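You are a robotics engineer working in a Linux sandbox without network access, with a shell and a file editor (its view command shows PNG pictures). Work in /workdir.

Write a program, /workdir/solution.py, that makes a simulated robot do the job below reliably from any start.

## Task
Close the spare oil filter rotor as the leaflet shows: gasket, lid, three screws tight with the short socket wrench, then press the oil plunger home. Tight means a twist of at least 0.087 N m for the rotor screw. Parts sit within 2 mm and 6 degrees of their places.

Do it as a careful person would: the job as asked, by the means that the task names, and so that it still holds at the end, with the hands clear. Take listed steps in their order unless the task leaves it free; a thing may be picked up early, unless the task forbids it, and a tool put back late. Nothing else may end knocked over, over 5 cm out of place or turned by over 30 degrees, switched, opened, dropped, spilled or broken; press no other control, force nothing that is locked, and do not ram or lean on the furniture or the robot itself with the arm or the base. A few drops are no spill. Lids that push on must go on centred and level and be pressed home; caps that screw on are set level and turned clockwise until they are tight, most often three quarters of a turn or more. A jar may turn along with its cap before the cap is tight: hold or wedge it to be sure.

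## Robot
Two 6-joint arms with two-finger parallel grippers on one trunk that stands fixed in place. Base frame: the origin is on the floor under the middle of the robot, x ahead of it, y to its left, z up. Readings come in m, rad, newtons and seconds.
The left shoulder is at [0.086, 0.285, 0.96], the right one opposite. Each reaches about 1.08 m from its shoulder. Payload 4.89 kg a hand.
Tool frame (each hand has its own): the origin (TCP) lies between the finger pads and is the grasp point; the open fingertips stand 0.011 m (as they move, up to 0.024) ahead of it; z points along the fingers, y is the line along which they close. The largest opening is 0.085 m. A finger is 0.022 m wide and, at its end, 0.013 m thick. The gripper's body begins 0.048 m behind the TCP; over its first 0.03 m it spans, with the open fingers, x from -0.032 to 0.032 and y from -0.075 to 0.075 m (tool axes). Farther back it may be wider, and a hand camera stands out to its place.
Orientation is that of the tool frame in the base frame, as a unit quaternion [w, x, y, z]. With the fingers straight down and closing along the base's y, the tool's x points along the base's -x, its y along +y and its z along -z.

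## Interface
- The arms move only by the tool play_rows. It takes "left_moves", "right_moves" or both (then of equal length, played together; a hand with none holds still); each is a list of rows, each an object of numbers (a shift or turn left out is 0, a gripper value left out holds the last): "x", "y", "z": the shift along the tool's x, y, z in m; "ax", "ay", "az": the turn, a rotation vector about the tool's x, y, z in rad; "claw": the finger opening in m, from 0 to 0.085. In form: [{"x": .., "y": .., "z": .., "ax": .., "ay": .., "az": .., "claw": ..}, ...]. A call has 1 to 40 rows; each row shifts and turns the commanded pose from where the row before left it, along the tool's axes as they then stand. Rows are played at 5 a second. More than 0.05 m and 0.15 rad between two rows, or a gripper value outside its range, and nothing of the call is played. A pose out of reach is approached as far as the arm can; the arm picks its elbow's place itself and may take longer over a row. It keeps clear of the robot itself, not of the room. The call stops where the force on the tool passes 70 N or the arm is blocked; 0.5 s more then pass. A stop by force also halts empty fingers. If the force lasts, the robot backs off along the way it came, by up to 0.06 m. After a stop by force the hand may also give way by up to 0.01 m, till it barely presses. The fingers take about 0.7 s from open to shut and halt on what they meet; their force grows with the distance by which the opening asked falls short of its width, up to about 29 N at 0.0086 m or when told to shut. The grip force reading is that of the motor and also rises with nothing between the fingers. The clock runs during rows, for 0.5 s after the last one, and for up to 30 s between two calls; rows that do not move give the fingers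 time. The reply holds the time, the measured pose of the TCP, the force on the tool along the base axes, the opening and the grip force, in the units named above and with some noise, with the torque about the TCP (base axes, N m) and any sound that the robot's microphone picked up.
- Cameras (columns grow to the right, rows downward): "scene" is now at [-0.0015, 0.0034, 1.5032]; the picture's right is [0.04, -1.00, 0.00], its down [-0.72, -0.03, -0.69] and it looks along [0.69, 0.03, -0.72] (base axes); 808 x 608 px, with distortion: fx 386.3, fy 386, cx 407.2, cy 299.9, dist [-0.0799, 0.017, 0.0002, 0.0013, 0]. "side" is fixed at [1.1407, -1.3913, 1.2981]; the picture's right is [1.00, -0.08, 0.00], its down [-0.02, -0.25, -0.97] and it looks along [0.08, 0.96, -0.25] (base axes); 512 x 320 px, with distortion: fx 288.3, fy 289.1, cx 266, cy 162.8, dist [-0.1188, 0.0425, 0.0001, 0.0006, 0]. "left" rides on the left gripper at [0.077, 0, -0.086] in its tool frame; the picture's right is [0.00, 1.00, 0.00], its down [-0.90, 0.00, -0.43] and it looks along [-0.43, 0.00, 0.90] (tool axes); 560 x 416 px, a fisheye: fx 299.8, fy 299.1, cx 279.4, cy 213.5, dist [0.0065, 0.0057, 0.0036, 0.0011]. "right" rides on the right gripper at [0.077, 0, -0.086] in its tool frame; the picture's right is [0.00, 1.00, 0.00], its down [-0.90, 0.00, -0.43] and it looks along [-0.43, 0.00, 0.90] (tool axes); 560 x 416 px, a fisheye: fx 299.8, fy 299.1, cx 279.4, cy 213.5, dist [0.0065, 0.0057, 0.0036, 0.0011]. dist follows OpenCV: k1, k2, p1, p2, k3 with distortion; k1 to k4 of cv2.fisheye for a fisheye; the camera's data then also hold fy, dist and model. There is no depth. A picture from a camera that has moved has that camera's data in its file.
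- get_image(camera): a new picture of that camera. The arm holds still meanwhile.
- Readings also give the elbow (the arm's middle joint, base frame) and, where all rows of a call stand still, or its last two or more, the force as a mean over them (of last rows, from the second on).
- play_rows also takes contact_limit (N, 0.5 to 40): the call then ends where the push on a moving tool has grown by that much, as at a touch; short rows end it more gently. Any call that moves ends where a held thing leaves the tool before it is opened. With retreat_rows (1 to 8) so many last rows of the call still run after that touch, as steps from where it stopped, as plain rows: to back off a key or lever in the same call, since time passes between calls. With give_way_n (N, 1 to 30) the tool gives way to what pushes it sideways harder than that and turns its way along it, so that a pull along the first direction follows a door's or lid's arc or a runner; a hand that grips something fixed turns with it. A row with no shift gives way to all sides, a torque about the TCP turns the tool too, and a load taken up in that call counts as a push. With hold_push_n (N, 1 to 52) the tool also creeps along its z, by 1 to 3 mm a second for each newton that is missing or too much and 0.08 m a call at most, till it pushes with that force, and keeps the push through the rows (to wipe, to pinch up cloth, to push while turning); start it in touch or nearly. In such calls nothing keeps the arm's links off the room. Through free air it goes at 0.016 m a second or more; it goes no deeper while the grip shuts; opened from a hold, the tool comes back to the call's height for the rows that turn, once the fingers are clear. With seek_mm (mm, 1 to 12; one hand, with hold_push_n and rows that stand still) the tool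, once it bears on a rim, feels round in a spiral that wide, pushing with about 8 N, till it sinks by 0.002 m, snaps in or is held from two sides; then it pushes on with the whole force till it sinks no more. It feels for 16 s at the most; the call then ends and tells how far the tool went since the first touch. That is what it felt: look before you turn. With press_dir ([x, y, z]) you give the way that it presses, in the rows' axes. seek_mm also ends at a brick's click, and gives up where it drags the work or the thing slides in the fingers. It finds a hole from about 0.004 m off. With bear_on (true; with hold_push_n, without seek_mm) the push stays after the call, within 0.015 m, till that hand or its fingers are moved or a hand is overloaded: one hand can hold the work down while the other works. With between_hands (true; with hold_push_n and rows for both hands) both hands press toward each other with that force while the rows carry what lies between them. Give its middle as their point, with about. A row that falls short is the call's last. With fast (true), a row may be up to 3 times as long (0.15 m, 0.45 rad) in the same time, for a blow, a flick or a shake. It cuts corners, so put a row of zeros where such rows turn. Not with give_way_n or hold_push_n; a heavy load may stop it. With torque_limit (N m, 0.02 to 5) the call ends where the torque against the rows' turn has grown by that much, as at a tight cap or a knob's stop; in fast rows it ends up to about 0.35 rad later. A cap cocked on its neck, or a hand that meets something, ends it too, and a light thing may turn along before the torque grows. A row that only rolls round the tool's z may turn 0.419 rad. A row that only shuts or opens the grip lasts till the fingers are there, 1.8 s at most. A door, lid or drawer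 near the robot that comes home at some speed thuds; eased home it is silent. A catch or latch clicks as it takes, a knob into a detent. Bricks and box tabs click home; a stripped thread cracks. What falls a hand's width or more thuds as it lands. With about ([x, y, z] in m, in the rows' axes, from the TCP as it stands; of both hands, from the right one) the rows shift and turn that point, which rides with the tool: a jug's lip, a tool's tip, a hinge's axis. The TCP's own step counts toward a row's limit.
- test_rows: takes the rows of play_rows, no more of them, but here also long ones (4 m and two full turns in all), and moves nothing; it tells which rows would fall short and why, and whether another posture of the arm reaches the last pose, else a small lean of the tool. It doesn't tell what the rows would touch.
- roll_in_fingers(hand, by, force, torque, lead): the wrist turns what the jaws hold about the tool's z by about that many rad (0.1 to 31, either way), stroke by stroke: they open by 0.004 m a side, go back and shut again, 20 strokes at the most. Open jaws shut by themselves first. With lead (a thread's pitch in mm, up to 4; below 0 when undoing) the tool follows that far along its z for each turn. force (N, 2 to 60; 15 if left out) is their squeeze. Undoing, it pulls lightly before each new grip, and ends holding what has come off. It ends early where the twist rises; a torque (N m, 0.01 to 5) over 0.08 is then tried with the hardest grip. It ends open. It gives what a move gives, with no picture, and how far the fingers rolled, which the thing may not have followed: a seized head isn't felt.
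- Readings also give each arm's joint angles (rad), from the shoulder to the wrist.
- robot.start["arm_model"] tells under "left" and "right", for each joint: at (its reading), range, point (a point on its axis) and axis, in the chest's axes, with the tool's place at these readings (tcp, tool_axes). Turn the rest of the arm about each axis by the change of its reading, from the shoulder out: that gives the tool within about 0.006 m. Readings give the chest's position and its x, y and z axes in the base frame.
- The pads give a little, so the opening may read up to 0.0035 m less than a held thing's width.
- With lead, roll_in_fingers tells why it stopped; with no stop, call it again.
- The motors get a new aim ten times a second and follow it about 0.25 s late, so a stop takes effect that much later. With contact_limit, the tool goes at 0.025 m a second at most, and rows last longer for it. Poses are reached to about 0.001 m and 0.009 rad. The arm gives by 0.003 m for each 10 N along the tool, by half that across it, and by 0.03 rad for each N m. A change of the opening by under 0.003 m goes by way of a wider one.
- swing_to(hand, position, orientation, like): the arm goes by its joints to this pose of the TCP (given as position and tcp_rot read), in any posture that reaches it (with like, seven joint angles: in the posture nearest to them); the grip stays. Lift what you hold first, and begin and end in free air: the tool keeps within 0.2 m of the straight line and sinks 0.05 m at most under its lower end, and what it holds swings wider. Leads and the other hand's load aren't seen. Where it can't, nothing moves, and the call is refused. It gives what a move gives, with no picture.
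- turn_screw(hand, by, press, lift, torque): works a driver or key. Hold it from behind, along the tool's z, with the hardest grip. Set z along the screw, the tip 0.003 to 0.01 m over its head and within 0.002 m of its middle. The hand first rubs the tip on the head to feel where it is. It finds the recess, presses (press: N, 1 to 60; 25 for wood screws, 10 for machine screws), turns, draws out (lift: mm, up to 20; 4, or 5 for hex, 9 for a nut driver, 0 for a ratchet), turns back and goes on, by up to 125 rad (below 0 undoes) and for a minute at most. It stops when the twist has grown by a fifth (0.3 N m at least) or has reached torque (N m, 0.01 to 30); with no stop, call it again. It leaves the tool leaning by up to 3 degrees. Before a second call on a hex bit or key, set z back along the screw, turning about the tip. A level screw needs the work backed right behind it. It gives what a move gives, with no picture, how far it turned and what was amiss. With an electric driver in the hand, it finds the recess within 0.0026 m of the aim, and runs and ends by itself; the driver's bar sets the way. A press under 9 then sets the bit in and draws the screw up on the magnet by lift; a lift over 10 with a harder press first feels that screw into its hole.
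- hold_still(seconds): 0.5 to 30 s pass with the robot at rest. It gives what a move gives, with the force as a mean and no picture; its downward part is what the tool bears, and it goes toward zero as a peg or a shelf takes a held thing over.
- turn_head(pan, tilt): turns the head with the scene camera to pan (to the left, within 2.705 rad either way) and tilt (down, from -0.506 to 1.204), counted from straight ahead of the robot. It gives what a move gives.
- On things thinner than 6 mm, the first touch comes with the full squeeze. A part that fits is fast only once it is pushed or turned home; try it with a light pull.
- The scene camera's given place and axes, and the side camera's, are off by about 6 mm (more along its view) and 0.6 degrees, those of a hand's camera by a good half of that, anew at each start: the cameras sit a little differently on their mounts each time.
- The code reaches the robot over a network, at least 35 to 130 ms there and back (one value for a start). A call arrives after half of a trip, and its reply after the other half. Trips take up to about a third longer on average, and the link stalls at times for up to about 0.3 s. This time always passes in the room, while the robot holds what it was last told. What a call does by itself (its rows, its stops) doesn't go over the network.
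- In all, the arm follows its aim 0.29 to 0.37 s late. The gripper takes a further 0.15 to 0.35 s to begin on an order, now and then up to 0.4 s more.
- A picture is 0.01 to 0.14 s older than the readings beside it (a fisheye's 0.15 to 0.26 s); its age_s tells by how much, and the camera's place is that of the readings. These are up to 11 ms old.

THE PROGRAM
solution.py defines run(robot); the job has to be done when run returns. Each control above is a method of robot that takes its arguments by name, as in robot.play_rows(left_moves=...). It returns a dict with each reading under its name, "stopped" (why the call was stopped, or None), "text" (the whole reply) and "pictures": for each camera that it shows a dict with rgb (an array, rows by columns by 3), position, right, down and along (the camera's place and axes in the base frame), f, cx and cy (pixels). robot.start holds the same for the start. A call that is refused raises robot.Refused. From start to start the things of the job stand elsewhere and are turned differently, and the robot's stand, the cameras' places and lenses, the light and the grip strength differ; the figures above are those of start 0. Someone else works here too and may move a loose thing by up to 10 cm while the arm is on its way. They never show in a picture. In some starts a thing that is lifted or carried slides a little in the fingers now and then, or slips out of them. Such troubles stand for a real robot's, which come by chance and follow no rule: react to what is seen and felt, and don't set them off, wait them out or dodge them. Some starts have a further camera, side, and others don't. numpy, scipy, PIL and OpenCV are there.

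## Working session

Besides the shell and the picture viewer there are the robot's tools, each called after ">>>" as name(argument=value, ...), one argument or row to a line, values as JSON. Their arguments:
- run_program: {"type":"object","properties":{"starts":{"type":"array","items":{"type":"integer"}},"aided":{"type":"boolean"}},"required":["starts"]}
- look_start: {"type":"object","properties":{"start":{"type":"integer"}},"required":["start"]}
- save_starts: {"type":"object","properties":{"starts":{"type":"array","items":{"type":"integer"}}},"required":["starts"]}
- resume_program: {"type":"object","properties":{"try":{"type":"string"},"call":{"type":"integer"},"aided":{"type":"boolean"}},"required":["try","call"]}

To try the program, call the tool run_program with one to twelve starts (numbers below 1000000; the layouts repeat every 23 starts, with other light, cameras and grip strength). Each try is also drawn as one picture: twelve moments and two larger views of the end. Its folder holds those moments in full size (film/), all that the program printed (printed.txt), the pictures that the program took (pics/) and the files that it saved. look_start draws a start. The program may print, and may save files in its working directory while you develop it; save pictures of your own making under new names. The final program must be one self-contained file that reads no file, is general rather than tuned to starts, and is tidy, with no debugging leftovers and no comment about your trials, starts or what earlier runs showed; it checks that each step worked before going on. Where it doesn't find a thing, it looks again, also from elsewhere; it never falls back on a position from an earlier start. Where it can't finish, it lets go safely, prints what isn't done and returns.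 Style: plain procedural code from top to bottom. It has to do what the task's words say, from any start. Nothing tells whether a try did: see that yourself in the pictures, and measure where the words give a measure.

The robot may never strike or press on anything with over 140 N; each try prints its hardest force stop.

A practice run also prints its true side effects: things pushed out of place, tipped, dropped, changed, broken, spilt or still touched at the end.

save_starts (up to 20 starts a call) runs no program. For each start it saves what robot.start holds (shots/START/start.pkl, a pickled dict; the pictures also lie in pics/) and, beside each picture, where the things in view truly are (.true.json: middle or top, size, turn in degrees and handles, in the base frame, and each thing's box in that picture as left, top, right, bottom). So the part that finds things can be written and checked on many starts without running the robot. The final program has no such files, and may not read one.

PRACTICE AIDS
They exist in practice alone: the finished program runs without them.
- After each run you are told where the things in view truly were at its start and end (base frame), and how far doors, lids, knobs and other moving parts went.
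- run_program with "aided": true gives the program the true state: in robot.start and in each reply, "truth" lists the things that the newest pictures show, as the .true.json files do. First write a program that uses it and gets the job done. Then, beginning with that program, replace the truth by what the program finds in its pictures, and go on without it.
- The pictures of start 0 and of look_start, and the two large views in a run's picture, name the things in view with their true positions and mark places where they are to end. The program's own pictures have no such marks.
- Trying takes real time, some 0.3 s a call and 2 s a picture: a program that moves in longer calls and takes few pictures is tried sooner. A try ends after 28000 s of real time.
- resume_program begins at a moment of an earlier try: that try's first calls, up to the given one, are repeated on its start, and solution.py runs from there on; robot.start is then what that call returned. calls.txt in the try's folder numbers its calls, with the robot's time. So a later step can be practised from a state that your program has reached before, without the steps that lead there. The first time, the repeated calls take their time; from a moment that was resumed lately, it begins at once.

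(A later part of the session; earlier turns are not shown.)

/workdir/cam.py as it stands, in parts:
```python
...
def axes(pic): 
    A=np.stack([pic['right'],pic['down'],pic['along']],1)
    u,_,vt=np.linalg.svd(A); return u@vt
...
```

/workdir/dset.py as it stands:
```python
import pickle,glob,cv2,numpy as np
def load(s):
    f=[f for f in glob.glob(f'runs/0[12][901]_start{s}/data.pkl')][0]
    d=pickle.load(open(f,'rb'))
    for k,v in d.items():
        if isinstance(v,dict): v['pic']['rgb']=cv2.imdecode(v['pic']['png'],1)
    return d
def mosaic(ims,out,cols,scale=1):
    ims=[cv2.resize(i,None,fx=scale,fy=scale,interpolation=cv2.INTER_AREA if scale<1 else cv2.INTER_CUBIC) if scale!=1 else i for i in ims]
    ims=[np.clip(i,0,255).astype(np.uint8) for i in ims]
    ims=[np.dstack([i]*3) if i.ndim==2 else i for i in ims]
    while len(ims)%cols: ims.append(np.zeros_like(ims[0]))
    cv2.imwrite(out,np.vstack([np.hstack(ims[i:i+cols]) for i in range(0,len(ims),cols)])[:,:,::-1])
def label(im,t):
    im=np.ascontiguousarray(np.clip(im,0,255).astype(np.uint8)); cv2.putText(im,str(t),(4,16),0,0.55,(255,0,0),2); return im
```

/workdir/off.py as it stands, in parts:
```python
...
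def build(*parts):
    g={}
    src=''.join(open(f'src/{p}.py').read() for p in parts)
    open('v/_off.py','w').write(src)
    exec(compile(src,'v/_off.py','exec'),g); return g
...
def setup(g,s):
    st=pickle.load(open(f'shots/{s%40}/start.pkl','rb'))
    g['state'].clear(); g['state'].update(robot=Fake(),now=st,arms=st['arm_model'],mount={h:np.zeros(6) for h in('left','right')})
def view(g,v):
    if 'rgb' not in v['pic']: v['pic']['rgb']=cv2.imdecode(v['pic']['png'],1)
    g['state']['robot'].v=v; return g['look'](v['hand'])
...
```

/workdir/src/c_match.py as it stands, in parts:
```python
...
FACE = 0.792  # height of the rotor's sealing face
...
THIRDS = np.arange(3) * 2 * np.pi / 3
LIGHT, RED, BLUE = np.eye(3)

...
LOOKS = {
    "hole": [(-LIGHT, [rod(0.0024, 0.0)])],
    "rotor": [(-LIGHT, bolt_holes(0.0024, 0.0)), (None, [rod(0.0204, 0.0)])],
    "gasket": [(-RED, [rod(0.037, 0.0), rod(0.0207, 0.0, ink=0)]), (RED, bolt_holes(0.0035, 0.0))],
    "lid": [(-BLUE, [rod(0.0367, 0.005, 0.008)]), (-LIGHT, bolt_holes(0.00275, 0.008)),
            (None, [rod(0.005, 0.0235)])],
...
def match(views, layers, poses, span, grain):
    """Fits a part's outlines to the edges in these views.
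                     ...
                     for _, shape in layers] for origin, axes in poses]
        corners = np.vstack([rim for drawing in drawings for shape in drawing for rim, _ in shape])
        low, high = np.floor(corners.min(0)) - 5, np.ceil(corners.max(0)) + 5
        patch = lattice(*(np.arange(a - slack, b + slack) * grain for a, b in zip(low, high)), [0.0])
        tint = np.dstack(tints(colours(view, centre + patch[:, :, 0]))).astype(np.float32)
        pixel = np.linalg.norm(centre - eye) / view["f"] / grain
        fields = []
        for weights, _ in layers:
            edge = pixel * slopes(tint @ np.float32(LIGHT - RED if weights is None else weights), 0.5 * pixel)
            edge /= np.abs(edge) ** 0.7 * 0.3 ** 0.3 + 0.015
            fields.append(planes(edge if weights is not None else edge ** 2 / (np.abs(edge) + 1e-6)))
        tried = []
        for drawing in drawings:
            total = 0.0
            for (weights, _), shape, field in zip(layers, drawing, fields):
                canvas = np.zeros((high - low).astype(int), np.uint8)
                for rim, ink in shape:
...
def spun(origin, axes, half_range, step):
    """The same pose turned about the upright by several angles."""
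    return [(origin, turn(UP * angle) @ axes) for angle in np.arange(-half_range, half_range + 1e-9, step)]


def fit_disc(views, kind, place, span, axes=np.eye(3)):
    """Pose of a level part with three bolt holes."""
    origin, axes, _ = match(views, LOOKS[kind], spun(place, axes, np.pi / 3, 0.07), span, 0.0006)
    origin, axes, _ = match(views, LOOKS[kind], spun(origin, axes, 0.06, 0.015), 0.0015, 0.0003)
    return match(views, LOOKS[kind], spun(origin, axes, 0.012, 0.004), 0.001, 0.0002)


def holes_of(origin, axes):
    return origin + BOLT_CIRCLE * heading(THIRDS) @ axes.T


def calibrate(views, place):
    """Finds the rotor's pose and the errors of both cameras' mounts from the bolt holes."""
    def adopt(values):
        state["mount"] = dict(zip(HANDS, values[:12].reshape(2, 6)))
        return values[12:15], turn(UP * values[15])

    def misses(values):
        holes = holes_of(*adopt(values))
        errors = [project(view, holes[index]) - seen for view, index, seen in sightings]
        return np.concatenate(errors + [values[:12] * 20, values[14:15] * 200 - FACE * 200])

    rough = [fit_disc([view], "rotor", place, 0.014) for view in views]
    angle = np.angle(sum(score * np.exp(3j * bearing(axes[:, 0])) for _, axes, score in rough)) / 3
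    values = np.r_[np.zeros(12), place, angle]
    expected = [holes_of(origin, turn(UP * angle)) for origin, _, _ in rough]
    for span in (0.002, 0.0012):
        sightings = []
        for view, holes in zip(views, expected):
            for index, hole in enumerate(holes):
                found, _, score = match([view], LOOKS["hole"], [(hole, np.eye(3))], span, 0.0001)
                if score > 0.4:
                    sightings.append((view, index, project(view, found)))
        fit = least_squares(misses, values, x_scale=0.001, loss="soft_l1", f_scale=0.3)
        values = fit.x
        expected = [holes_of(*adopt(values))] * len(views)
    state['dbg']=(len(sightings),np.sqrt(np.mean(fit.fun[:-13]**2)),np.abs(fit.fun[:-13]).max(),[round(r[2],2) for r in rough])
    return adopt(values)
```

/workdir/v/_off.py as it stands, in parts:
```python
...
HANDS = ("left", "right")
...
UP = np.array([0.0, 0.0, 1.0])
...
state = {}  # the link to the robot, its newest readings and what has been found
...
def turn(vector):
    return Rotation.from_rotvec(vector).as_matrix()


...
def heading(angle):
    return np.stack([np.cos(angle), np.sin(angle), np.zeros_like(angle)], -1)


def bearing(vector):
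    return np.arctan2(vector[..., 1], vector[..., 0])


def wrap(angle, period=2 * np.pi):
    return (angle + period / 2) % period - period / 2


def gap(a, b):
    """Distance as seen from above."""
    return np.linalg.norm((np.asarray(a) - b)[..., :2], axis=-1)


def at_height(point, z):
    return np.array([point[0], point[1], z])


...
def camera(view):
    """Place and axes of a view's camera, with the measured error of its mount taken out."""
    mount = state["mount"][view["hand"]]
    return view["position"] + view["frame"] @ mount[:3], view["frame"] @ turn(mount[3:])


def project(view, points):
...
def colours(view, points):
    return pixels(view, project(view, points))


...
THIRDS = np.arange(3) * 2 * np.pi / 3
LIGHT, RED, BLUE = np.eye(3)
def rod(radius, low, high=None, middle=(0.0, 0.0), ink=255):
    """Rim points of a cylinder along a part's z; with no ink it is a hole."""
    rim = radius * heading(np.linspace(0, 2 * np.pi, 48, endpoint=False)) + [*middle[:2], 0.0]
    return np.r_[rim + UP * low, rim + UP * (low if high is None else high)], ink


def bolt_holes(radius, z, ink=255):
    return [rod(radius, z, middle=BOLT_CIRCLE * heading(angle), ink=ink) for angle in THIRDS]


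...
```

```bash
cd /workdir && python - <<'E'
s=open('src/c_match.py').read()
s=s.replace('rough = [fit_disc([view], "rotor", place, 0.014) for view in views]','rough = [match([view], LOOKS["rotor"], spun(place, np.eye(3), np.pi / 3, 0.07), 0.014, 0.0006)\n             for view in views]')
open('src/c_match.py','w').write(s)
E
cat > t5.py <<'E'
from off import *
import warnings; warnings.simplefilter('ignore')
np.set_printoptions(precision=2,suppress=True,linewidth=200)
g=build('a_core','b_cam','c_match'); globals().update({k:v for k,v in g.items() if not k.startswith('__')})
M={}
for s in range(23):
    d=dset.load(s); out=[]
    for h in HANDS:
        setup(g,s); V=[view(g,d[f'{h}{i}']) for i in range(5)]
        t=time.time(); o,A=calibrate(V,d['rotor']+[0.003,-0.003,0]); n,rms,mx,sc=state['dbg']
        out+=[(o-d['rotor'])*1e3,round(np.degrees(bearing(A[:,0])),2),n,round(rms,2),round(mx,2),'|']
    print(s,*out,round(time.time()-t,1))
E
python t5.py
```

```text
0 [ 0.03  0.7  -0.71] -0.4 15 0.27 0.75 | [0.22 0.82 1.09] 0.06 15 0.13 0.27 | 6.6
1 [ 0.2   0.53 -0.15] -0.34 15 0.13 0.27 | [0.64 0.12 1.31] -0.74 13 0.26 0.65 | 6.4
2 [-0.29 -0.92  0.1 ] 0.74 15 0.12 0.25 | [-0.29 -0.85  1.02] -0.3 15 0.14 0.33 | 6.6
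3 [-0.23  0.8  -0.11] 0.25 15 0.16 0.38 | [-0.37  0.91  1.21] 0.07 15 0.12 0.34 | 6.7
4 [-0.98 -0.14  0.02] 0.32 15 0.12 0.27 | [-1.04 -0.07  0.76] 0.02 15 0.11 0.28 | 6.6
5 [ 0.25 -0.76  0.36] 1.11 15 0.22 0.55 | [ 0.2  -0.91  0.46] -1.07 15 0.18 0.43 | 6.7
6 [ 0.7  -0.1   0.34] 1.24 15 0.14 0.39 | [ 0.73 -0.28  1.01] 0.24 15 0.12 0.29 | 6.7
7 [ 0.75 -0.84  0.26] 0.69 15 0.29 0.8 | [ 0.66 -0.88  0.82] -0.06 15 0.14 0.37 | 6.7
8 [-0.18 -1.04 -0.19] 0.1 15 0.12 0.31 | [ 0.02 -1.05  1.23] 0.36 15 0.21 0.56 | 6.6
9 [-0.5  -0.75 -0.06] 0.81 15 0.14 0.35 | [-0.6  -0.66  2.02] 0.56 14 0.29 1.4 | 6.4
10 [ 0.41 -0.9  -0.09] 0.49 15 0.23 0.62 | [ 0.   -1.12  1.7 ] 0.44 13 0.19 0.64 | 6.2
11 [ 0.25  0.78 -0.02] -0.8 15 0.11 0.35 | [0.51 0.69 0.52] -0.4 15 0.1 0.2 | 6.3
12 [-0.47 -0.71 -0.34] 1.09 15 0.42 1.4 | [-0.57 -0.51  0.78] -0.05 13 0.15 0.34 | 4.9
13 [ 0.22 -0.75 -0.08] 0.12 15 0.15 0.34 | [ 0.14 -0.73  0.92] 0.16 13 0.14 0.31 | 4.9
14 [-0.64  0.33  0.18] 0.48 15 0.23 0.56 | [-0.42  0.61  1.13] -0.17 15 0.37 1.15 | 5.1
15 [ 0.68  0.64 -0.58] -0.2 14 0.19 0.37 | [0.78 0.32 0.24] -0.49 15 0.18 0.47 | 4.9
16 [ 0.58 -0.35 -0.97] -0.96 15 0.14 0.31 | [ 0.23 -0.87  0.84] -0.31 11 0.18 0.39 | 4.3
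17 [ 0.21 -0.76 -0.44] 0.46 15 0.14 0.35 | [ 0.46 -0.72  1.37] 1.13 15 0.19 0.51 | 4.6
18 [ 0.6  -0.37 -0.47] -0.17 15 0.12 0.43 | [ 0.59 -0.78  0.88] -0.06 14 0.1 0.34 | 4.5
19 [-0.99 -0.48  0.12] 0.6 15 0.13 0.26 | [-0.84 -0.38  0.95] 0.42 15 0.18 0.55 | 4.3
20 [ 0.66 -0.3  -0.12] 0.13 15 0.13 0.39 | [ 0.55 -0.42  1.44] 0.07 15 0.14 0.27 | 4.2
21 [ 0.01 -0.71 -0.2 ] -0.44 15 0.32 1.39 | [-0.24 -0.59  0.78] 0.13 15 0.15 0.46 | 4.2
22 [-0.22 -0.93 -0.15] 0.22 14 0.21 0.42 | [-0.13 -0.75  1.09] -0.93 15 0.12 0.25 | 4.1
```

```bash
cd /workdir && python - <<'E'
s=open('src/c_match.py').read()
i=s.index('def calibrate')
s=s[:i]+'''def calibrate(close_views, far_views, place):
    """Finds the rotor's pose and the errors of both cameras' mounts from the bolt holes."""
    def adopt(values):
        state["mount"] = dict(zip(HANDS, values[:12].reshape(2, 6)))
        return at_height(values[12:14], FACE), turn(UP * values[14])

    def misses(values):
        holes = holes_of(*adopt(values))
        errors = [project(view, holes[index]) - seen for view, index, seen in sightings]
        return np.concatenate(errors + [values[:12] * 20])

    rough = [match([view], LOOKS["rotor"], spun(place, np.eye(3), np.pi / 3, 0.07), 0.014, 0.0006)
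             for view in close_views]
    angle = np.angle(sum(score * np.exp(3j * bearing(axes[:, 0])) for _, axes, score in rough)) / 3
    values = np.r_[np.zeros(12), place[:2], angle]
    expected = [holes_of(origin, turn(UP * angle)) for origin, _, _ in rough]
    for span in (0.002, 0.003, 0.0012):
        sightings = []
        for view, holes in zip(close_views + far_views, expected):
            for index, hole in enumerate(holes):
                found, _, score = match([view], LOOKS["hole"], [(hole, np.eye(3))], span, 0.0001)
                if score > 0.45:
                    sightings.append((view, index, project(view, found)))
        fit = least_squares(misses, values, x_scale=0.001, loss="cauchy", f_scale=0.4)
        values = fit.x
        expected = [holes_of(*adopt(values))] * len(close_views + far_views)
    state['dbg']=(len(sightings),np.sqrt(np.mean(fit.fun[:-12]**2)),np.abs(fit.fun[:-12]).max(),[round(r[2],2) for r in rough])
    state['dbg2']=[(v['name'],i,r) for (v,i,_),r in zip(sightings,fit.fun[:-12].reshape(-1,2))]
    return adopt(values)
'''
open('src/c_match.py','w').write(s)
E
cat > t5.py <<'E'
from off import *
import warnings; warnings.simplefilter('ignore')
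np.set_printoptions(precision=2,suppress=True,linewidth=200)
g=build('a_core','b_cam','c_match'); globals().update({k:v for k,v in g.items() if not k.startswith('__')})
M={}; E={}
for s in range(23):
    d=dset.load(s); setup(g,s); V=[dict(view(g,d[f'{h}{i}']),name=f'{h}{i}') for h in HANDS for i in range(5)]; F=[dict(view(g,d[f'sur{i}']),name=f'sur{i}') for i in range(8)]
    t=time.time(); o,A=calibrate(V,F,d['rotor']+[0.003,-0.003,0]); n,rms,mx,sc=state['dbg']
    print(s,(o-d['rotor'])*1e3,round(np.degrees(bearing(A[:,0])),2),n,round(rms,2),round(mx,2),min(sc),state['mount']['left']*1e3,state['mount']['right']*1e3,round(time.time()-t,1))
    M[s]=(dict(state['mount']),o,A)
    for k,i,r in state['dbg2']: E.setdefault(k,[]).append(r)
for k,r in E.items(): print(k,len(r),np.median(r,0),np.std(r,0))
pickle.dump(M,open('v/mounts.pkl','wb'))
E
python t5.py
```

```text
0 [0.13 0.72 0.  ] -0.06 42 0.31 1.11 0.33 [ 0.37 -0.44 -7.4  -5.22 -2.32  1.52] [ 2.32 -0.7  -5.2   0.2  -4.01  3.17] 9.7
1 [0.28 0.47 0.  ] -0.04 39 0.46 1.71 0.42 [-0.49 -0.62 -6.17 -0.34  1.31  7.12] [ 1.47 -3.01 -2.87 -1.57 -0.21  0.4 ] 10.1
2 [-0.26 -0.88  0.  ] 0.04 42 0.27 0.88 0.54 [ 3.9   0.55  3.45 -3.65 -0.01 -0.46] [ 3.31  0.31 -2.93 -2.67  0.28 -0.26] 9.5
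3 [-0.3   0.84  0.  ] -0.01 45 0.28 0.95 0.61 [-3.79  0.25  4.01  7.8  -2.54  2.32] [ 0.8  -0.28  1.56  2.11  7.04 -4.66] 9.7
4 [-1.01 -0.14  0.  ] -0.09 42 0.18 0.45 0.4 [ 0.58  2.48 -4.24 -4.4   3.28 -9.  ] [ 0.49  0.7   3.33 -2.58  2.5  -4.54] 9.5
5 [ 0.31 -0.86  0.  ] -0.09 42 0.36 1.16 0.63 [-2.35  0.47  2.77 -1.05  2.85  0.2 ] [ 1.81 -1.64  3.13  4.5  -4.23 -2.79] 9.8
6 [ 0.75 -0.19  0.  ] 0.01 44 0.35 0.86 0.41 [-0.51 -0.77 -0.86  2.39  6.52  1.13] [-0.59  1.32 -5.35 -1.74  2.11 -5.38] 10.4
7 [ 0.69 -0.86  0.  ] -0.06 42 0.29 1.13 0.28 [ 1.61  2.28 -7.61 -5.51  4.15 -0.32] [-1.6   1.03  6.47 -7.24 -0.75 -4.03] 9.5
8 [-0.11 -0.98  0.  ] -0.01 46 0.3 1.31 0.37 [ 3.1   0.66 -6.56  3.24 -2.29  2.6 ] [-1.4   2.35  1.51 -4.76 -0.06 -2.78] 9.7
9 [-0.52 -0.65  0.  ] 0.01 44 0.42 1.88 0.6 [ 0.74  0.86 -0.97 -4.97  3.57  7.59] [ 2.23 -2.52  3.22  3.81  2.46  8.13] 9.7
10 [ 0.23 -1.04  0.  ] -0.04 39 0.42 1.49 0.48 [-2.3  -2.17 -0.01 -9.4  -1.76  4.76] [ 0.96 -0.98  2.46  7.76 -3.69  3.15] 10.4
11 [0.26 0.74 0.  ] 0.04 42 0.29 0.92 0.45 [-0.3   3.18 -1.35  1.24 -2.78 -0.17] [ 1.31 -1.77 -6.4   0.97 -0.97  3.12] 10.4
12 [-0.49 -0.59  0.  ] 0.04 38 0.34 1.43 0.39 [ 1.65 -0.65 -2.6  -3.77 -1.74 11.47] [ 1.66 -1.25 -4.89 -5.28 -1.51 -3.06] 9.8
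13 [ 0.19 -0.72  0.  ] 0.06 38 0.22 0.88 0.41 [ 0.33  0.65 -0.57 -5.1   5.05  3.38] [-0.09 -0.08  0.07  5.48 -0.83 -2.72] 9.7
14 [-0.5   0.47  0.  ] -0.08 42 0.38 1.07 0.65 [-0.76  1.27  2.67  0.65 -7.86  5.56] [ 1.29 -0.78  1.46 -2.02 -0.16  0.74] 10.1
15 [0.72 0.45 0.  ] -0.08 41 0.26 0.7 0.6 [ 0.61  0.77 -0.95 -2.67 -9.39 -2.43] [-2.28  1.62 -0.25 -1.95  3.59  4.27] 9.9
16 [ 0.43 -0.71  0.  ] -0.08 35 0.43 1.3 0.13 [-0.56 -0.3  -6.74 -0.74  3.1  -7.34] [-1.74  1.81  3.11  1.78  2.4   4.54] 10.2
17 [ 0.31 -0.75  0.  ] -0.12 42 0.32 1.0 0.33 [ 2.76  3.08 13.95 -0.14  0.67 -0.91] [ 1.23  1.92  6.47 -5.43 -2.57  0.8 ] 9.9
18 [ 0.54 -0.7   0.  ] -0.02 44 0.34 1.19 0.51 [-3.08  1.05  0.42  9.67  2.13  3.67] [-1.52 -3.66 -3.97 -1.62 -1.95  3.04] 10.2
19 [-0.91 -0.46  0.  ] -0.07 42 0.24 0.55 0.56 [ 1.2   2.71  3.62  2.36  3.4  -0.44] [ 2.11 -1.02 -1.77 -1.44 -4.49 -2.7 ] 10.3
20 [ 0.62 -0.35  0.  ] -0.03 46 0.3 1.33 0.49 [-3.38 -4.22 -3.72 -5.94  0.93 -2.72] [ -3.73   1.34  -1.23 -10.86  -0.01  -2.1 ] 10.2
21 [-0.15 -0.75  0.  ] -0.06 44 0.31 1.19 0.58 [ 3.11 -3.85  2.55 -1.81  5.57  4.1 ] [-1.88  0.82 -0.92  4.6  -7.52  3.49] 10.0
22 [-0.24 -0.87  0.  ] 0.03 41 0.35 0.99 0.57 [ 1.23 -2.14 -1.53 -6.07  0.25  0.27] [ 0.75  0.27  4.86 -1.8   2.13  3.46] 10.1
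left0 69 [-0.07  0.16] [0.26 0.33]
left1 69 [-0.03  0.  ] [0.16 0.39]
left2 69 [-0.02  0.01] [0.42 0.27]
left3 69 [0.02 0.  ] [0.3 0.3]
left4 67 [ 0.01 -0.13] [0.28 0.34]
right0 69 [-0.02 -0.29] [0.2  0.28]
right1 68 [-0.11 -0.02] [0.32 0.34]
right2 63 [ 0.65 -0.03] [0.38 0.4 ]
right3 69 [-0.08  0.03] [0.29 0.24]
right4 62 [0.   0.37] [0.31 0.39]
sur0 50 [ 0.07 -0.11] [0.21 0.27]
sur2 52 [-0.03  0.07] [0.14 0.1 ]
sur3 69 [0.01 0.01] [0.16 0.1 ]
sur5 40 [-0.02  0.02] [0.17 0.21]
sur6 57 [ 0.02 -0.  ] [0.17 0.21]
sur1 20 [-0.07 -0.  ] [0.13 0.09]
```

```bash
cd /workdir && cat > t6.py <<'E'
from off import *
import warnings; warnings.simplefilter('ignore')
np.set_printoptions(precision=2,suppress=True,linewidth=200)
g=build('a_core','b_cam','c_match'); globals().update({k:v for k,v in g.items() if not k.startswith('__')})
M=pickle.load(open('v/mounts.pkl','rb')); E={}
I=np.eye(3)
for s in range(23):
    d=dset.load(s); setup(g,s); state['mount'],o,A=M[s]; out=[]
    for k,name,kind,z in (('gasket0','rotor gasket','gasket',0.7535),('lid0','rotor lid','lid',0.74),('plunger0','oil plunger','plunger',0.74),('screw0','rotor screw','screw',0.74),('screw1','rotor screw','screw',0.74),('screw2','rotor screw','screw',0.74)):
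        if k not in d: continue
        v=view(g,d[k]); p=d[k]['pose'][0]
        T=[t for t in d[k]['truth'] if t['name']==name]
        if not T: continue
        t=min(T,key=lambda t:gap(t['centre'],p)); c=at_height(t['centre'],z)
        if t['tilt']>3 or gap(c,p)>0.02: continue
        if kind in('gasket','lid'):
            f,a,sc=fit_disc([v],kind,c+[.003,.002,0],0.008); out+=[kind[0],(f-c)[:2]*1e3,round(np.degrees(wrap(bearing(a[:,0])-np.radians(t['yaw']+90),2*np.pi/3)),1),round(sc,2)]
        else:
            f,a,sc=match([v],LOOKS[kind],[(c+[.001,.001,0],I)],0.006,0.00015); out+=[kind[0],(f-c)[:2]*1e3,round(sc,2)]
        E.setdefault((kind,d[k]['hand']),[]).append(np.r_[(f-c)[:2]*1e3,(o-d['rotor'])[:2]*1e3])
    print(s,(o-d['rotor'])[:2]*1e3,*out)
for k,e in E.items():
    e=np.array(e); print(k,len(e),np.median(e[:,:2],0),np.std(e[:,:2],0),np.std(e[:,:2]-e[:,2:],0))
E
python t6.py
```

```text
0 [0.13 0.72] g [-0.45  1.53] 0.7 0.6 l [-0.35  0.35] -0.0 0.73 p [-0.26  0.61] 0.73 s [-1.24  1.05] 0.66 s [-0.36  0.65] 0.71 s [-1.22  0.93] 0.66
1 [0.28 0.47] g [-0.21  0.83] 0.1 0.61 l [-0.46  0.75] 0.4 0.68 p [-0.73  0.11] 0.65 s [0.4 0.3] 0.64 s [0.72 0.3 ] 0.63
2 [-0.26 -0.88] g [-0.77 -0.81] 0.1 0.6 l [-0.98 -1.08] 0.2 0.74 p [-0.76 -1.11] 0.72 s [ 0.01 -1.61] 0.66 s [ 0.06 -0.84] 0.61 s [ 0.33 -0.48] 0.63
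3 [-0.3   0.84] g [-0.84  1.39] 0.7 0.58 l [-0.94  1.15] 0.5 0.69 p [-1.19  0.93] 0.61 s [-0.32  1.32] 0.67 s [-0.05  0.7 ] 0.78 s [-1.46  1.07] 0.63
4 [-1.01 -0.14] g [-1.39  0.58] 0.7 0.63 l [-2.14 -0.97] -0.3 0.64 p [-1.14 -0.27] 0.69 s [-0.93 -0.32] 0.67 s [-1.35 -0.43] 0.71 s [-1.14 -0.65] 0.58
5 [ 0.31 -0.86] g [ 0.27 -0.34] 0.7 0.57 l [-0.3 -1.3] -0.3 0.64 p [-0.23 -1.14] 0.75 s [ 0.4  -1.01] 0.77 s [ 0.4  -1.35] 0.64
6 [ 0.75 -0.19] g [0.62 0.27] 0.5 0.58 l [0.23 0.04] -0.3 0.58 s [ 1.27 -0.16] 0.75 s [ 0.9  -0.05] 0.64 s [ 0.19 -0.48] 0.62
7 [ 0.69 -0.86] g [ 0.12 -0.04] 0.9 0.61 l [ 0.46 -1.03] 0.5 0.62 p [ 0.32 -1.09] 0.61 s [ 0.69 -0.56] 0.66 s [ 5.23 -0.77] 0.82 s [ 0.25 -1.5 ] 0.59
8 [-0.11 -0.98] g [-0.22 -0.59] 0.3 0.62 l [-0.03 -0.87] 0.0 0.71 p [-0.98 -1.78] 0.68 s [-0.23 -1.03] 0.66 s [ 0.05 -0.82] 0.74
9 [-0.52 -0.65] g [-0.6  -0.33] 0.5 0.61 l [-0.65 -0.85] -0.3 0.68 p [-1.07 -1.08] 0.71 s [ 0.58 -0.38] 0.62 s [ 0.59 -0.37] 0.59 s [-0.58 -0.58] 0.56
10 [ 0.23 -1.04] g [ 0.11 -0.45] 0.7 0.61 l [-0.23 -0.73] 0.1 0.6 p [-0.69 -1.3 ] 0.6 s [-4.82  3.46] 0.39 s [ 1.4  -1.23] 0.61 s [ 0.7 -1.2] 0.78
11 [0.26 0.74] g [-0.26  1.  ] 0.3 0.59 l [-0.54 -0.01] 0.2 0.68 p [-0.84  0.75] 0.63 s [1.3  0.86] 0.53 s [1.27 0.63] 0.55 s [1.64 0.78] 0.53
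12 [-0.49 -0.59] g [-0.57  0.08] 0.5 0.6 l [-1.49 -0.07] -0.2 0.6 s [-1.21 -0.86] 0.69 s [-0.5  -0.66] 0.82 s [-0.49  0.03] 0.69
13 [ 0.19 -0.72] g [-0.19 -0.1 ] -0.1 0.63 l [-0.02 -0.97] 0.2 0.75 p [-0.03 -1.61] 0.68 s [ 0.51 -1.38] 0.63 s [ 0.77 -0.94] 0.71
14 [-0.5   0.47] g [-1.29  0.51] 0.1 0.61 l [-1.69  0.36] -0.4 0.67 p [3.08 0.15] 0.57 s [-0.16  1.04] 0.6 s [-0.68  0.64] 0.63 s [0.55 0.56] 0.72
15 [0.72 0.45] g [0.12 0.84] 0.1 0.62 l [ 0.25 -0.24] -0.3 0.64 p [0.69 0.09] 0.68 s [0.7  0.35] 0.69 s [1.31 0.77] 0.72
16 [ 0.43 -0.71] g [-0.18 -0.37] 0.7 0.61 l [-0.72 -0.78] -0.1 0.71 p [ 0.49 -0.29] 0.78 s [-0.06 -0.64] 0.62 s [-0.09 -1.25] 0.77
17 [ 0.31 -0.75] g [ 0.17 -0.12] 0.3 0.6 l [ 0.02 -1.11] -0.3 0.69 p [ 0.09 -0.78] 0.63 s [ 0.36 -1.04] 0.75 s [ 1.06 -0.48] 0.74
18 [ 0.54 -0.7 ] g [ 0.23 -0.35] 0.7 0.63 l [ 0.24 -0.83] -0.1 0.78 p [-0.46 -0.95] 0.64 s [ 0.28 -0.58] 0.59 s [ 1.94 -0.5 ] 0.45 s [ 0.71 -0.57] 0.78
19 [-0.91 -0.46] g [-1.3  -0.01] 0.1 0.58 p [-1.66 -0.54] 0.65 s [-1.34 -1.11] 0.57 s [-1.82 -0.98] 0.57 s [-0.85 -0.49] 0.59
20 [ 0.62 -0.35] g [0.42 0.57] 0.9 0.51 l [-0.11 -0.88] -0.1 0.7 p [-0.47 -0.65] 0.69 s [ 0.4  -0.79] 0.78 s [ 0.51 -0.44] 0.7 s [ 0.13 -0.12] 0.65
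21 [-0.15 -0.75] g [-0.97 -0.68] 0.5 0.64 l [-1.03 -0.99] -0.2 0.7 p [ 0.34 -0.74] 0.76 s [-0.21 -1.23] 0.75 s [ 0.83 -1.14] 0.65 s [ 0.73 -1.11] 0.71
22 [-0.24 -0.87] g [-0.4  -0.38] 0.3 0.63 l [-0.91 -1.11] 0.2 0.77 p [-0.94 -0.73] 0.61 s [ 0.54 -0.32] 0.57 s [ 0.36 -1.08] 0.73 s [ 0.53 -1.23] 0.69
('gasket', 'left') 23 [-0.22 -0.04] [0.55 0.65] [0.23 0.23]
('lid', 'left') 22 [-0.4  -0.84] [0.66 0.67] [0.34 0.35]
('plunger', 'right') 16 [-0.6  -0.73] [0.58 0.8 ] [0.42 0.28]
('screw', 'left') 25 [ 0.4  -0.44] [0.86 0.83] [0.71 0.35]
('screw', 'right') 37 [ 0.28 -0.5 ] [1.41 0.94] [1.25 0.8 ]
('plunger', 'left') 5 [-0.46 -0.54] [1.61 0.51] [1.73 0.27]
```

```bash
cd /workdir && cat > t7.py <<'E'
from off import *
import warnings; warnings.simplefilter('ignore')
np.set_printoptions(precision=2,suppress=True,linewidth=200)
g=build('a_core','b_cam','c_match'); globals().update({k:v for k,v in g.items() if not k.startswith('__')})
M=pickle.load(open('v/mounts.pkl','rb')); E={}
I=np.eye(3)
L=dict(gasket=LOOKS['gasket'],lidrim=LOOKS['lid'][:1],lidholes=LOOKS['lid'][1:2],lidbore=LOOKS['lid'][2:],bore=LOOKS['rotor'][1:],holes=LOOKS['rotor'][:1],rim=[(None,[rod(0.0397,0.0015)])],ptop=LOOKS['plunger'][:1],screw=LOOKS['screw'])
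for s in range(0,23):
    d=dset.load(s); setup(g,s); state['mount'],o,A=M[s]; off=o-d['rotor']
    for k,e in d.items():
        if not isinstance(e,dict): continue
        v=view(g,e); eye=camera(v)[0]
        T=[(t['name'],at_height(t['centre'],0.7535 if 'gasket' in t['name'] else 0.74)+off,turn(UP*np.radians(t['yaw']+90))) for t in e['truth'] if t['tilt']<3]+[('rotor',o,A)]
        for name,c,a in T:
            for kind in {'rotor gasket':['gasket'],'rotor lid':['lidrim','lidholes','lidbore'],'rotor':['bore','holes'],'oil plunger':['ptop'],'rotor screw':['screw']}.get(name,[]):
                tan=(c-eye)[:2]/(eye-c)[2]
                if np.linalg.norm(tan)>0.9 or np.linalg.norm(eye-c)>0.33: continue
                if not np.isfinite(colours(v,c+0.008*heading(THIRDS)[None]+UP*0.01)).all(): continue
                f,_,sc=match([v],L[kind],[(c,a)],0.002,0.0002)
                if sc>0.45: E.setdefault((kind,e['hand'],np.linalg.norm(eye-c)<0.21),[]).append(np.r_[(f-c)[:2]*1e3,tan,sc])
for k in sorted(E):
    e=np.array(E[k]); n=len(e)
    if n<8: continue
    Am=np.c_[np.tile(np.eye(2),(n,1)),e[:,2:4].ravel()]; b=e[:,:2].ravel()
    r=least_squares(lambda x:Am@x-b,np.zeros(3),loss='soft_l1',f_scale=0.3)
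    print(k,n,'bias xy, appears higher by',r.x,'sd',1.48*np.median(abs(r.fun.reshape(-1,2)),0),'median',np.median(e,0))
E
python t7.py
```

```text
('bore', 'left', np.False_) 36 bias xy, appears higher by [0.02 0.11 0.13] sd [0.17 0.17] median [ 0.04  0.09 -0.19 -0.07  0.93]
('bore', 'left', np.True_) 98 bias xy, appears higher by [ 0.08  0.06 -0.12] sd [0.19 0.15] median [0.05 0.05 0.16 0.13 0.83]
('bore', 'right', np.False_) 49 bias xy, appears higher by [0.13 0.06 0.15] sd [0.2  0.21] median [0.14 0.12 0.2  0.57 0.87]
('bore', 'right', np.True_) 92 bias xy, appears higher by [-0.05  0.05  0.11] sd [0.15 0.19] median [-0.02  0.06  0.17  0.12  0.83]
('gasket', 'left', np.False_) 71 bias xy, appears higher by [-0.05  0.24 -2.15] sd [0.64 0.74] median [-0.02  0.18  0.19  0.09  0.56]
('gasket', 'left', np.True_) 25 bias xy, appears higher by [ 0.46  0.45 -1.66] sd [0.37 0.27] median [-0.48  0.44  0.56 -0.01  0.6 ]
('holes', 'left', np.False_) 36 bias xy, appears higher by [ 0.09 -0.01  0.14] sd [0.12 0.16] median [ 0.1  -0.02 -0.19 -0.07  0.96]
('holes', 'left', np.True_) 98 bias xy, appears higher by [ 0.02  0.01 -0.03] sd [0.14 0.13] median [ 0.   -0.01  0.16  0.13  1.02]
('holes', 'right', np.False_) 49 bias xy, appears higher by [-0.06  0.   -0.04] sd [0.12 0.15] median [-0.06 -0.03  0.2   0.57  0.93]
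('holes', 'right', np.True_) 91 bias xy, appears higher by [-0.08 -0.07  0.29] sd [0.15 0.17] median [-0.03 -0.03  0.17  0.12  0.99]
('lidbore', 'left', np.False_) 41 bias xy, appears higher by [-0.4  -0.23 -0.92] sd [0.45 0.59] median [-0.5  -0.59  0.01  0.35  0.92]
('lidbore', 'left', np.True_) 30 bias xy, appears higher by [-0.24 -0.18 -1.17] sd [0.34 0.31] median [-0.73 -0.18  0.5   0.    0.92]
('lidbore', 'right', np.False_) 28 bias xy, appears higher by [-0.36 -0.15 -0.98] sd [0.3  0.66] median [-0.64 -0.66  0.39  0.59  0.86]
('lidholes', 'left', np.False_) 42 bias xy, appears higher by [-0.07 -0.09  0.4 ] sd [0.38 0.45] median [-0.09  0.02  0.01  0.35  0.94]
('lidholes', 'left', np.True_) 29 bias xy, appears higher by [-0.05 -0.04  0.31] sd [0.37 0.35] median [ 0.06 -0.02  0.5   0.    0.9 ]
('lidholes', 'right', np.False_) 28 bias xy, appears higher by [0.05 0.16 0.02] sd [0.31 0.74] median [0.08 0.13 0.39 0.59 0.82]
('lidrim', 'left', np.False_) 40 bias xy, appears higher by [ 0.66  0.67 -1.46] sd [0.74 0.67] median [0.87 0.31 0.01 0.35 0.69]
('lidrim', 'left', np.True_) 14 bias xy, appears higher by [-0.24 -0.23 -1.02] sd [0.32 0.56] median [-0.8  -0.25  0.49  0.01  0.47]
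('lidrim', 'right', np.False_) 26 bias xy, appears higher by [ 0.2   0.83 -1.74] sd [0.3  0.59] median [-0.59 -0.2   0.39  0.58  0.65]
('ptop', 'left', np.False_) 48 bias xy, appears higher by [-0.39 -0.28 -0.87] sd [0.47 0.27] median [-0.38  0.06  0.16 -0.35  0.8 ]
('ptop', 'left', np.True_) 23 bias xy, appears higher by [-0.32 -0.25 -0.81] sd [0.32 0.44] median [-0.43 -0.23  0.14 -0.07  0.8 ]
('ptop', 'right', np.False_) 130 bias xy, appears higher by [-0.41 -0.28 -0.9 ] sd [0.52 0.39] median [-0.48 -0.2   0.09 -0.    0.79]
('ptop', 'right', np.True_) 20 bias xy, appears higher by [-0.14 -0.26 -0.77] sd [0.25 0.22] median [-0.13 -0.25  0.07 -0.    0.76]
('screw', 'left', np.False_) 167 bias xy, appears higher by [ 0.19 -0.02  0.26] sd [0.64 0.52] median [ 0.21  0.01  0.07 -0.24  0.75]
('screw', 'left', np.True_) 78 bias xy, appears higher by [0.14 0.01 0.32] sd [0.55 0.49] median [ 0.21 -0.01  0.31 -0.02  0.69]
('screw', 'right', np.False_) 378 bias xy, appears higher by [0.02 0.06 0.34] sd [0.58 0.6 ] median [-0.    0.04  0.03  0.01  0.75]
('screw', 'right', np.True_) 55 bias xy, appears higher by [ 0.02 -0.03  0.34] sd [0.49 0.47] median [ 0.03 -0.04  0.01 -0.01  0.72]
```

```bash
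cd /workdir && sed -i 's/np.float32(LIGHT - RED if weights is None else weights)/np.float32(LUMA if weights is None else weights)/; s/^LIGHT, RED, BLUE = np.eye(3)/LIGHT, RED, BLUE = np.eye(3)\nLUMA = LIGHT + 0.3 * RED + 0.1 * BLUE/' src/c_match.py && python - <<'E'
from dset import *
d=load(3); import numpy as np
ims=[]
for s in (3,11,20):
    d=load(s); im=d['gasket0']['pic']['rgb'][::-1,::-1][150:330,190:370].astype(float)+4
    Y=im@[.3,.59,.11]
    ims+=[im,Y,128+200*np.log(im[...,0]/im[...,1])]
mosaic([cv2.resize(i,None,fx=3,fy=3,interpolation=cv2.INTER_NEAREST) for i in ims],'v/a.png',3)
# chroma shift
for s in range(0,23,3):
  d=load(s); out=[]
  for k in ('gasket0','sur3','left1','right1'):
    im=d[k]['pic']['rgb'].astype(np.float32); Y=im@np.float32([.3,.59,.11]); C=im[...,0]-Y
    e=lambda a:np.hypot(cv2.Sobel(a,-1,1,0),cv2.Sobel(a,-1,0,1))
    a=e(cv2.GaussianBlur(Y,(0,0),1))[:240]; b=e(C)[:240]
    r=cv2.matchTemplate(a,b[3:-3,3:-3],cv2.TM_CCOEFF); i,j=np.unravel_index(r.argmax(),r.shape)
    p=lambda m,o,n:0.5*(m-n)/(m-2*o+n)
    try: out.append((round(3-i-p(r[i-1,j],r[i,j],r[i+1,j]),2),round(3-j-p(r[i,j-1],r[i,j],r[i,j+1]),2)))
    except IndexError: pass
  print(s,np.array(out).tolist())
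E
```

```text
0 [[-0.6, 0.07], [-0.05, -0.23], [-0.39, -0.23], [-0.34, -0.04]]
3 [[-0.59, 0.06], [-0.28, -0.11], [-0.22, -0.12], [-0.17, -0.14]]
6 [[-0.73, 0.08], [-0.22, -0.19], [-0.27, -0.27], [-0.16, -0.2]]
9 [[-0.29, 0.12], [-0.49, -0.19], [-0.07, -0.37], [-0.37, -0.22]]
12 [[-0.37, 0.17], [-0.27, -0.18], [-0.52, -0.1], [-0.35, -0.06]]
15 [[-0.4, 0.12], [-0.19, -0.08], [-0.07, -0.27], [-0.23, -0.27]]
18 [[-0.35, 0.16], [-0.44, -0.08], [-0.18, -0.15], [-0.34, -0.03]]
21 [[-0.55, 0.11], [-0.36, -0.12], [-0.4, 0.02], [-0.16, 0.0]]
```

View /workdir/v/a.png

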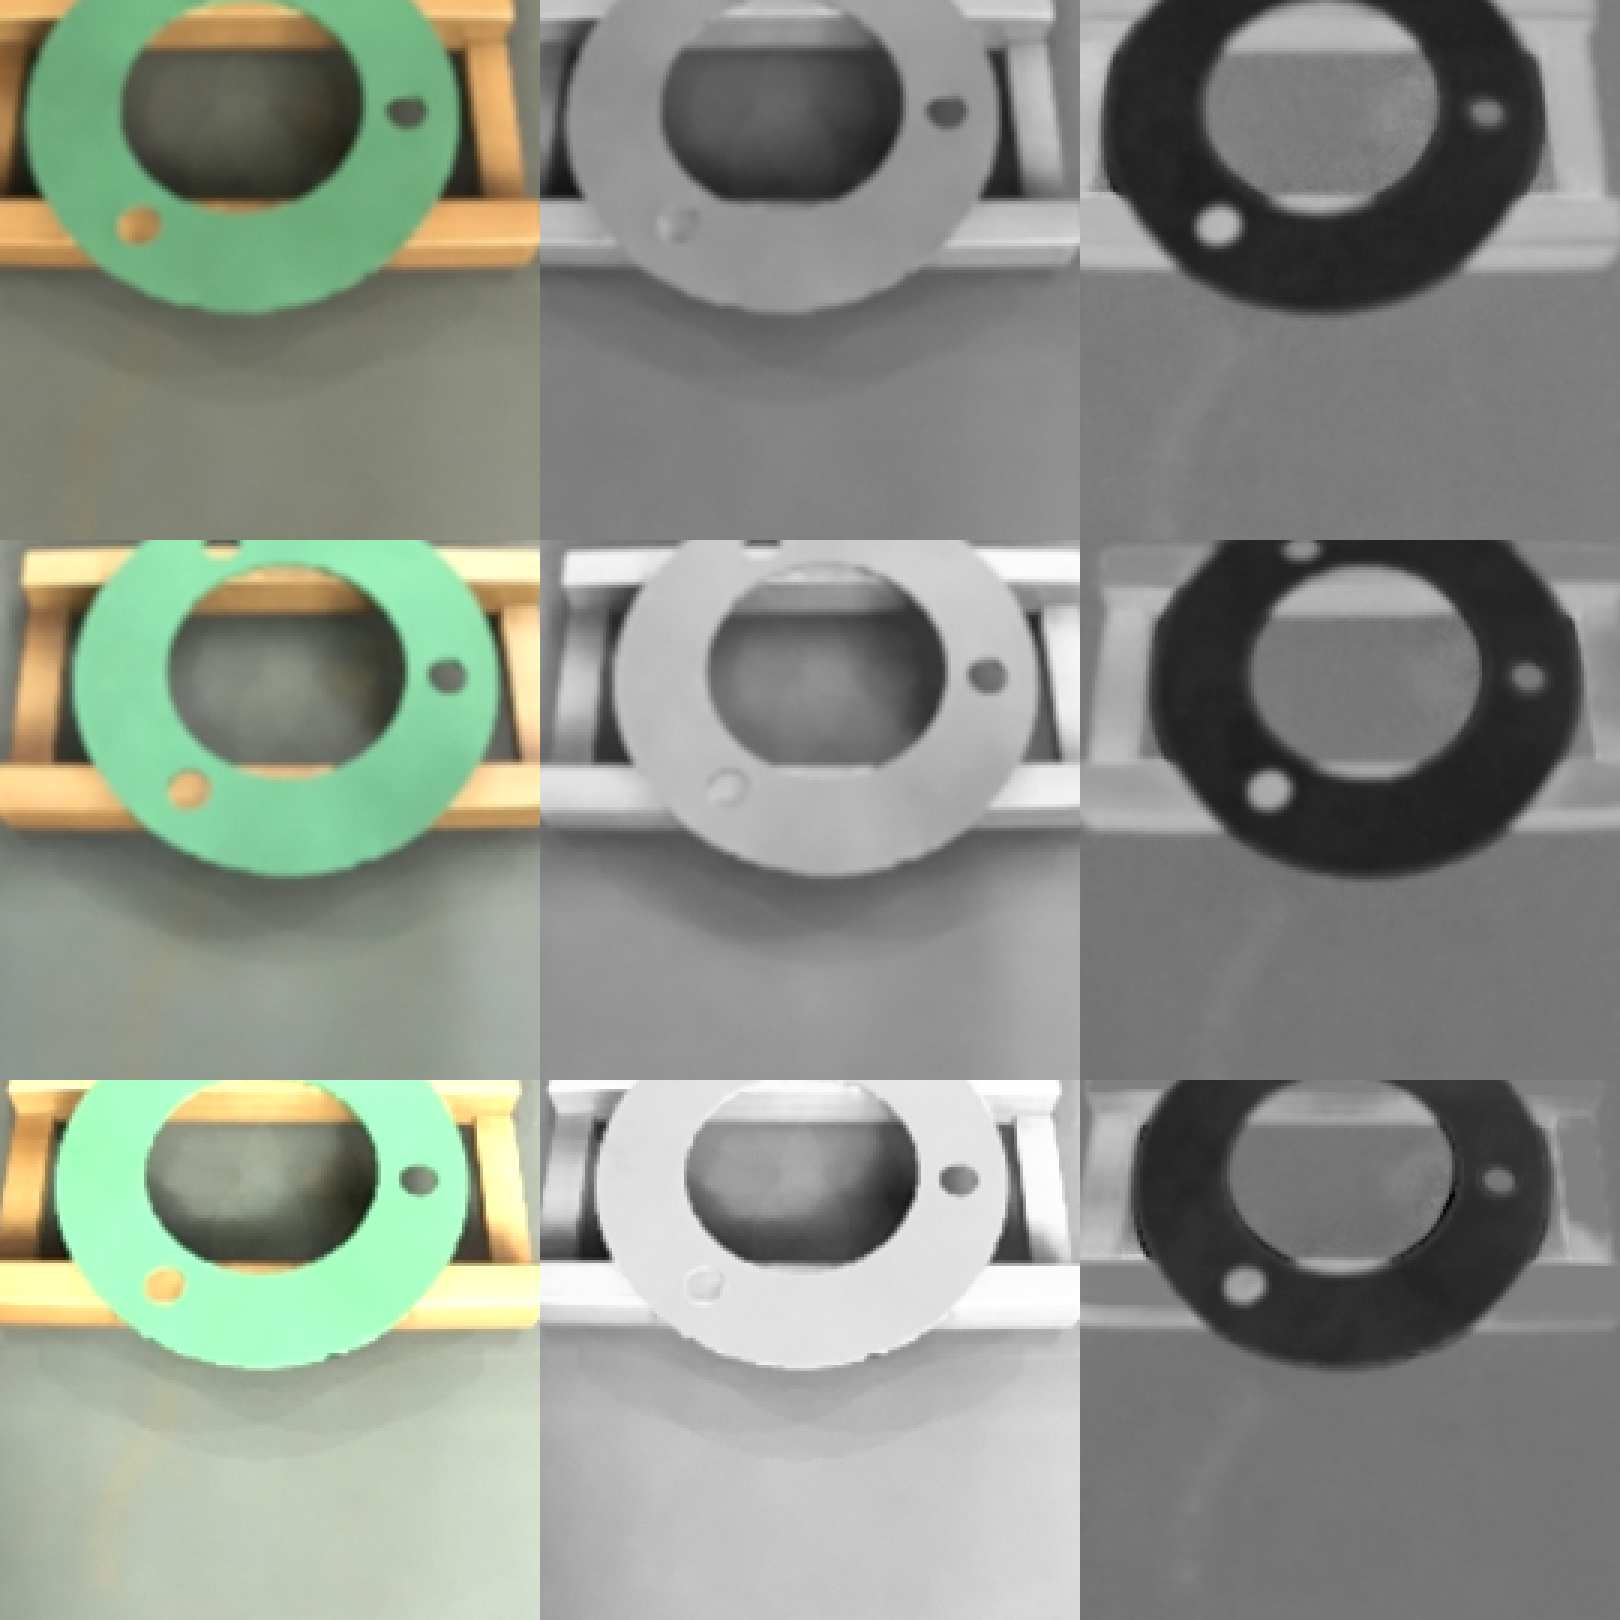

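```bash
cd /workdir && python - <<'E'
s=open('t7.py').read()
s=s.replace("for s in range(0,23):","""L=dict(g1=[(None,[rod(0.037, -0.0015,0.0), rod(0.0207, -0.0007, ink=0)])],g2=[(None,bolt_holes(0.0035,-0.0007))],
 l1=[(None,[rod(0.0367,0.008)])],l2=[(None,[rod(0.0367,0.005,0.008)])],l3=[(-LUMA,bolt_holes(0.00275,0.008))],
 s1=[(-LUMA,LOOKS['screw'][0][1])],s2=[(0.5*RED-LIGHT,LOOKS['screw'][0][1])],s3=[(2*RED-LIGHT,LOOKS['screw'][0][1])],s4=[(None,LOOKS['screw'][0][1])],
 p1=[(LUMA,[rod(0.0072,0.0215)])],p2=[(-LUMA,[rod(0.0025,0.0215)])],p3=LOOKS['plunger'][1:])
for s in range(0,23):""")
s=s.replace("{'rotor gasket':['gasket'],'rotor lid':['lidrim','lidholes','lidbore'],'rotor':['bore','holes'],'oil plunger':['ptop'],'rotor screw':['screw']}","{'rotor gasket':['g1','g2'],'rotor lid':['l1','l2','l3'],'oil plunger':['p1','p2','p3'],'rotor screw':['s1','s2','s3','s4']}")
s=s.replace("sc>0.45","sc>0.2").replace("(kind,e['hand'],np.linalg.norm(eye-c)<0.21)","(kind,bool(np.linalg.norm(eye-c)<0.21))")
open('t7.py','w').write(s)
E
python t7.py
```

```text
('g1', False) 101 bias xy, appears higher by [ 0.04 -0.01  0.16] sd [0.38 0.37] median [0.08 0.02 0.19 0.47 0.69]
('g1', True) 32 bias xy, appears higher by [ 0.02 -0.04  0.21] sd [0.18 0.19] median [ 0.1  -0.07  0.55  0.    0.68]
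('g2', False) 101 bias xy, appears higher by [ 0.   -0.03  0.24] sd [0.44 0.39] median [0.01 0.01 0.19 0.47 0.56]
('g2', True) 32 bias xy, appears higher by [-0.11 -0.15  0.68] sd [0.28 0.25] median [ 0.14 -0.14  0.55  0.    0.49]
('l1', False) 70 bias xy, appears higher by [-0.32 -0.25 -0.39] sd [0.41 0.54] median [-0.41 -0.48  0.11  0.48  0.68]
('l1', True) 32 bias xy, appears higher by [-0.18 -0.09 -0.53] sd [0.42 0.42] median [-0.37 -0.1   0.49  0.    0.58]
('l2', False) 70 bias xy, appears higher by [-0.31 -0.19  1.04] sd [0.31 0.57] median [-0.13  0.25  0.11  0.48  0.69]
('l2', True) 32 bias xy, appears higher by [-0.15 -0.03  0.39] sd [0.38 0.53] median [-0.02 -0.03  0.49  0.    0.59]
('l3', False) 70 bias xy, appears higher by [-0.04 -0.04  0.28] sd [0.35 0.58] median [0.04 0.04 0.11 0.48 0.89]
('l3', True) 31 bias xy, appears higher by [-0.05 -0.06  0.33] sd [0.29 0.32] median [ 0.06 -0.01  0.5   0.    0.88]
('p1', False) 179 bias xy, appears higher by [-0.44 -0.3  -0.57] sd [0.49 0.38] median [-0.46 -0.2   0.12 -0.07  0.78]
('p1', True) 46 bias xy, appears higher by [-0.28 -0.28 -0.34] sd [0.44 0.34] median [-0.23 -0.28  0.12 -0.04  0.76]
('p2', False) 178 bias xy, appears higher by [-0.33 -0.25  0.22] sd [0.5  0.35] median [-0.3  -0.29  0.12 -0.07  0.89]
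('p2', True) 45 bias xy, appears higher by [-0.18 -0.25  0.31] sd [0.39 0.26] median [-0.2  -0.25  0.14 -0.04  0.84]
('p3', False) 179 bias xy, appears higher by [-0.35 -0.18 -0.24] sd [0.76 0.44] median [-0.37 -0.17  0.12 -0.07  0.54]
('p3', True) 45 bias xy, appears higher by [-0.26 -0.16 -0.34] sd [0.49 0.48] median [-0.29 -0.14  0.14 -0.04  0.51]
('s1', False) 548 bias xy, appears higher by [0.13 0.07 0.36] sd [0.64 0.59] median [ 0.11  0.05  0.05 -0.01  0.72]
('s1', True) 135 bias xy, appears higher by [0.13 0.03 0.44] sd [0.56 0.47] median [ 0.2   0.01  0.23 -0.01  0.65]
('s2', False) 548 bias xy, appears higher by [0.09 0.05 0.35] sd [0.63 0.59] median [ 0.06  0.03  0.05 -0.01  0.74]
('s2', True) 135 bias xy, appears higher by [0.11 0.01 0.42] sd [0.57 0.51] median [ 0.2  -0.03  0.23 -0.01  0.68]
('s3', False) 548 bias xy, appears higher by [0.03 0.02 0.31] sd [0.59 0.57] median [ 0.01  0.01  0.05 -0.01  0.77]
('s3', True) 135 bias xy, appears higher by [ 0.05 -0.01  0.34] sd [0.55 0.49] median [ 0.08 -0.03  0.23 -0.01  0.73]
('s4', False) 548 bias xy, appears higher by [-0.01  0.05  0.21] sd [0.55 0.5 ] median [ 0.02  0.04  0.05 -0.01  0.66]
('s4', True) 135 bias xy, appears higher by [ 0.   -0.02  0.21] sd [0.47 0.45] median [ 0.07 -0.05  0.23 -0.01  0.59]
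```

```bash
cd /workdir && cat >> off.py <<'E'
def crop(g,v,c,half=20,k=7,outl=(),gain=110):
    uv=g['project'](v,np.array(c)); M=np.array([[-k,0,k*(half+uv[0])],[0,-k,k*(half+uv[1])]])
    im=cv2.warpAffine(np.nan_to_num(v['colour']),M,(2*half*k,2*half*k),flags=cv2.INTER_CUBIC)
    im=np.clip(np.clip(im,0,9)**0.8*gain*1.3,0,255).astype(np.uint8)
    for layers,o,A,col in outl:
        for _,shape in layers:
            for pts,ink in shape:
                q=g['project'](v,o+pts@A.T)@M[:,:2].T+M[:,2]
                cv2.polylines(im,[cv2.convexHull(np.rint(q*16).astype(np.int32))],True,col,1,cv2.LINE_AA,4)
    return im
E
cat > t8.py <<'E'
from off import *
import warnings; warnings.simplefilter('ignore')
g=build('a_core','b_cam','c_match'); globals().update({k:v for k,v in g.items() if not k.startswith('__')})
M=pickle.load(open('v/mounts.pkl','rb')); ims=[]; I=np.eye(3)
for s in (0,2,3,7,9,10,11,14,18,19):
    d=dset.load(s); setup(g,s); state['mount'],o,A=M[s]; off=o-d['rotor']
    for k in ('screw0','screw1','screw2'):
        v=view(g,d[k]); p=d[k]['pose'][0]
        t=min([t for t in d[k]['truth'] if t['name']=='rotor screw'],key=lambda t:gap(t['centre'],p)); c=at_height(t['centre'],t['foot_top_z'][0])+off
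        f,a,sc=match([v],LOOKS['screw'],[(c,I)],0.003,0.00015)
        ims.append(label(crop(g,v,c+0.008*UP,20,7,[(LOOKS['screw'],f,I,(255,0,0))]),f'{s} {(f-c)[0]*1e3:.1f} {(f-c)[1]*1e3:.1f} {sc:.2f}'))
mosaic(ims,'v/a.png',6)
E
python t8.py
```

```text
(no output)
```

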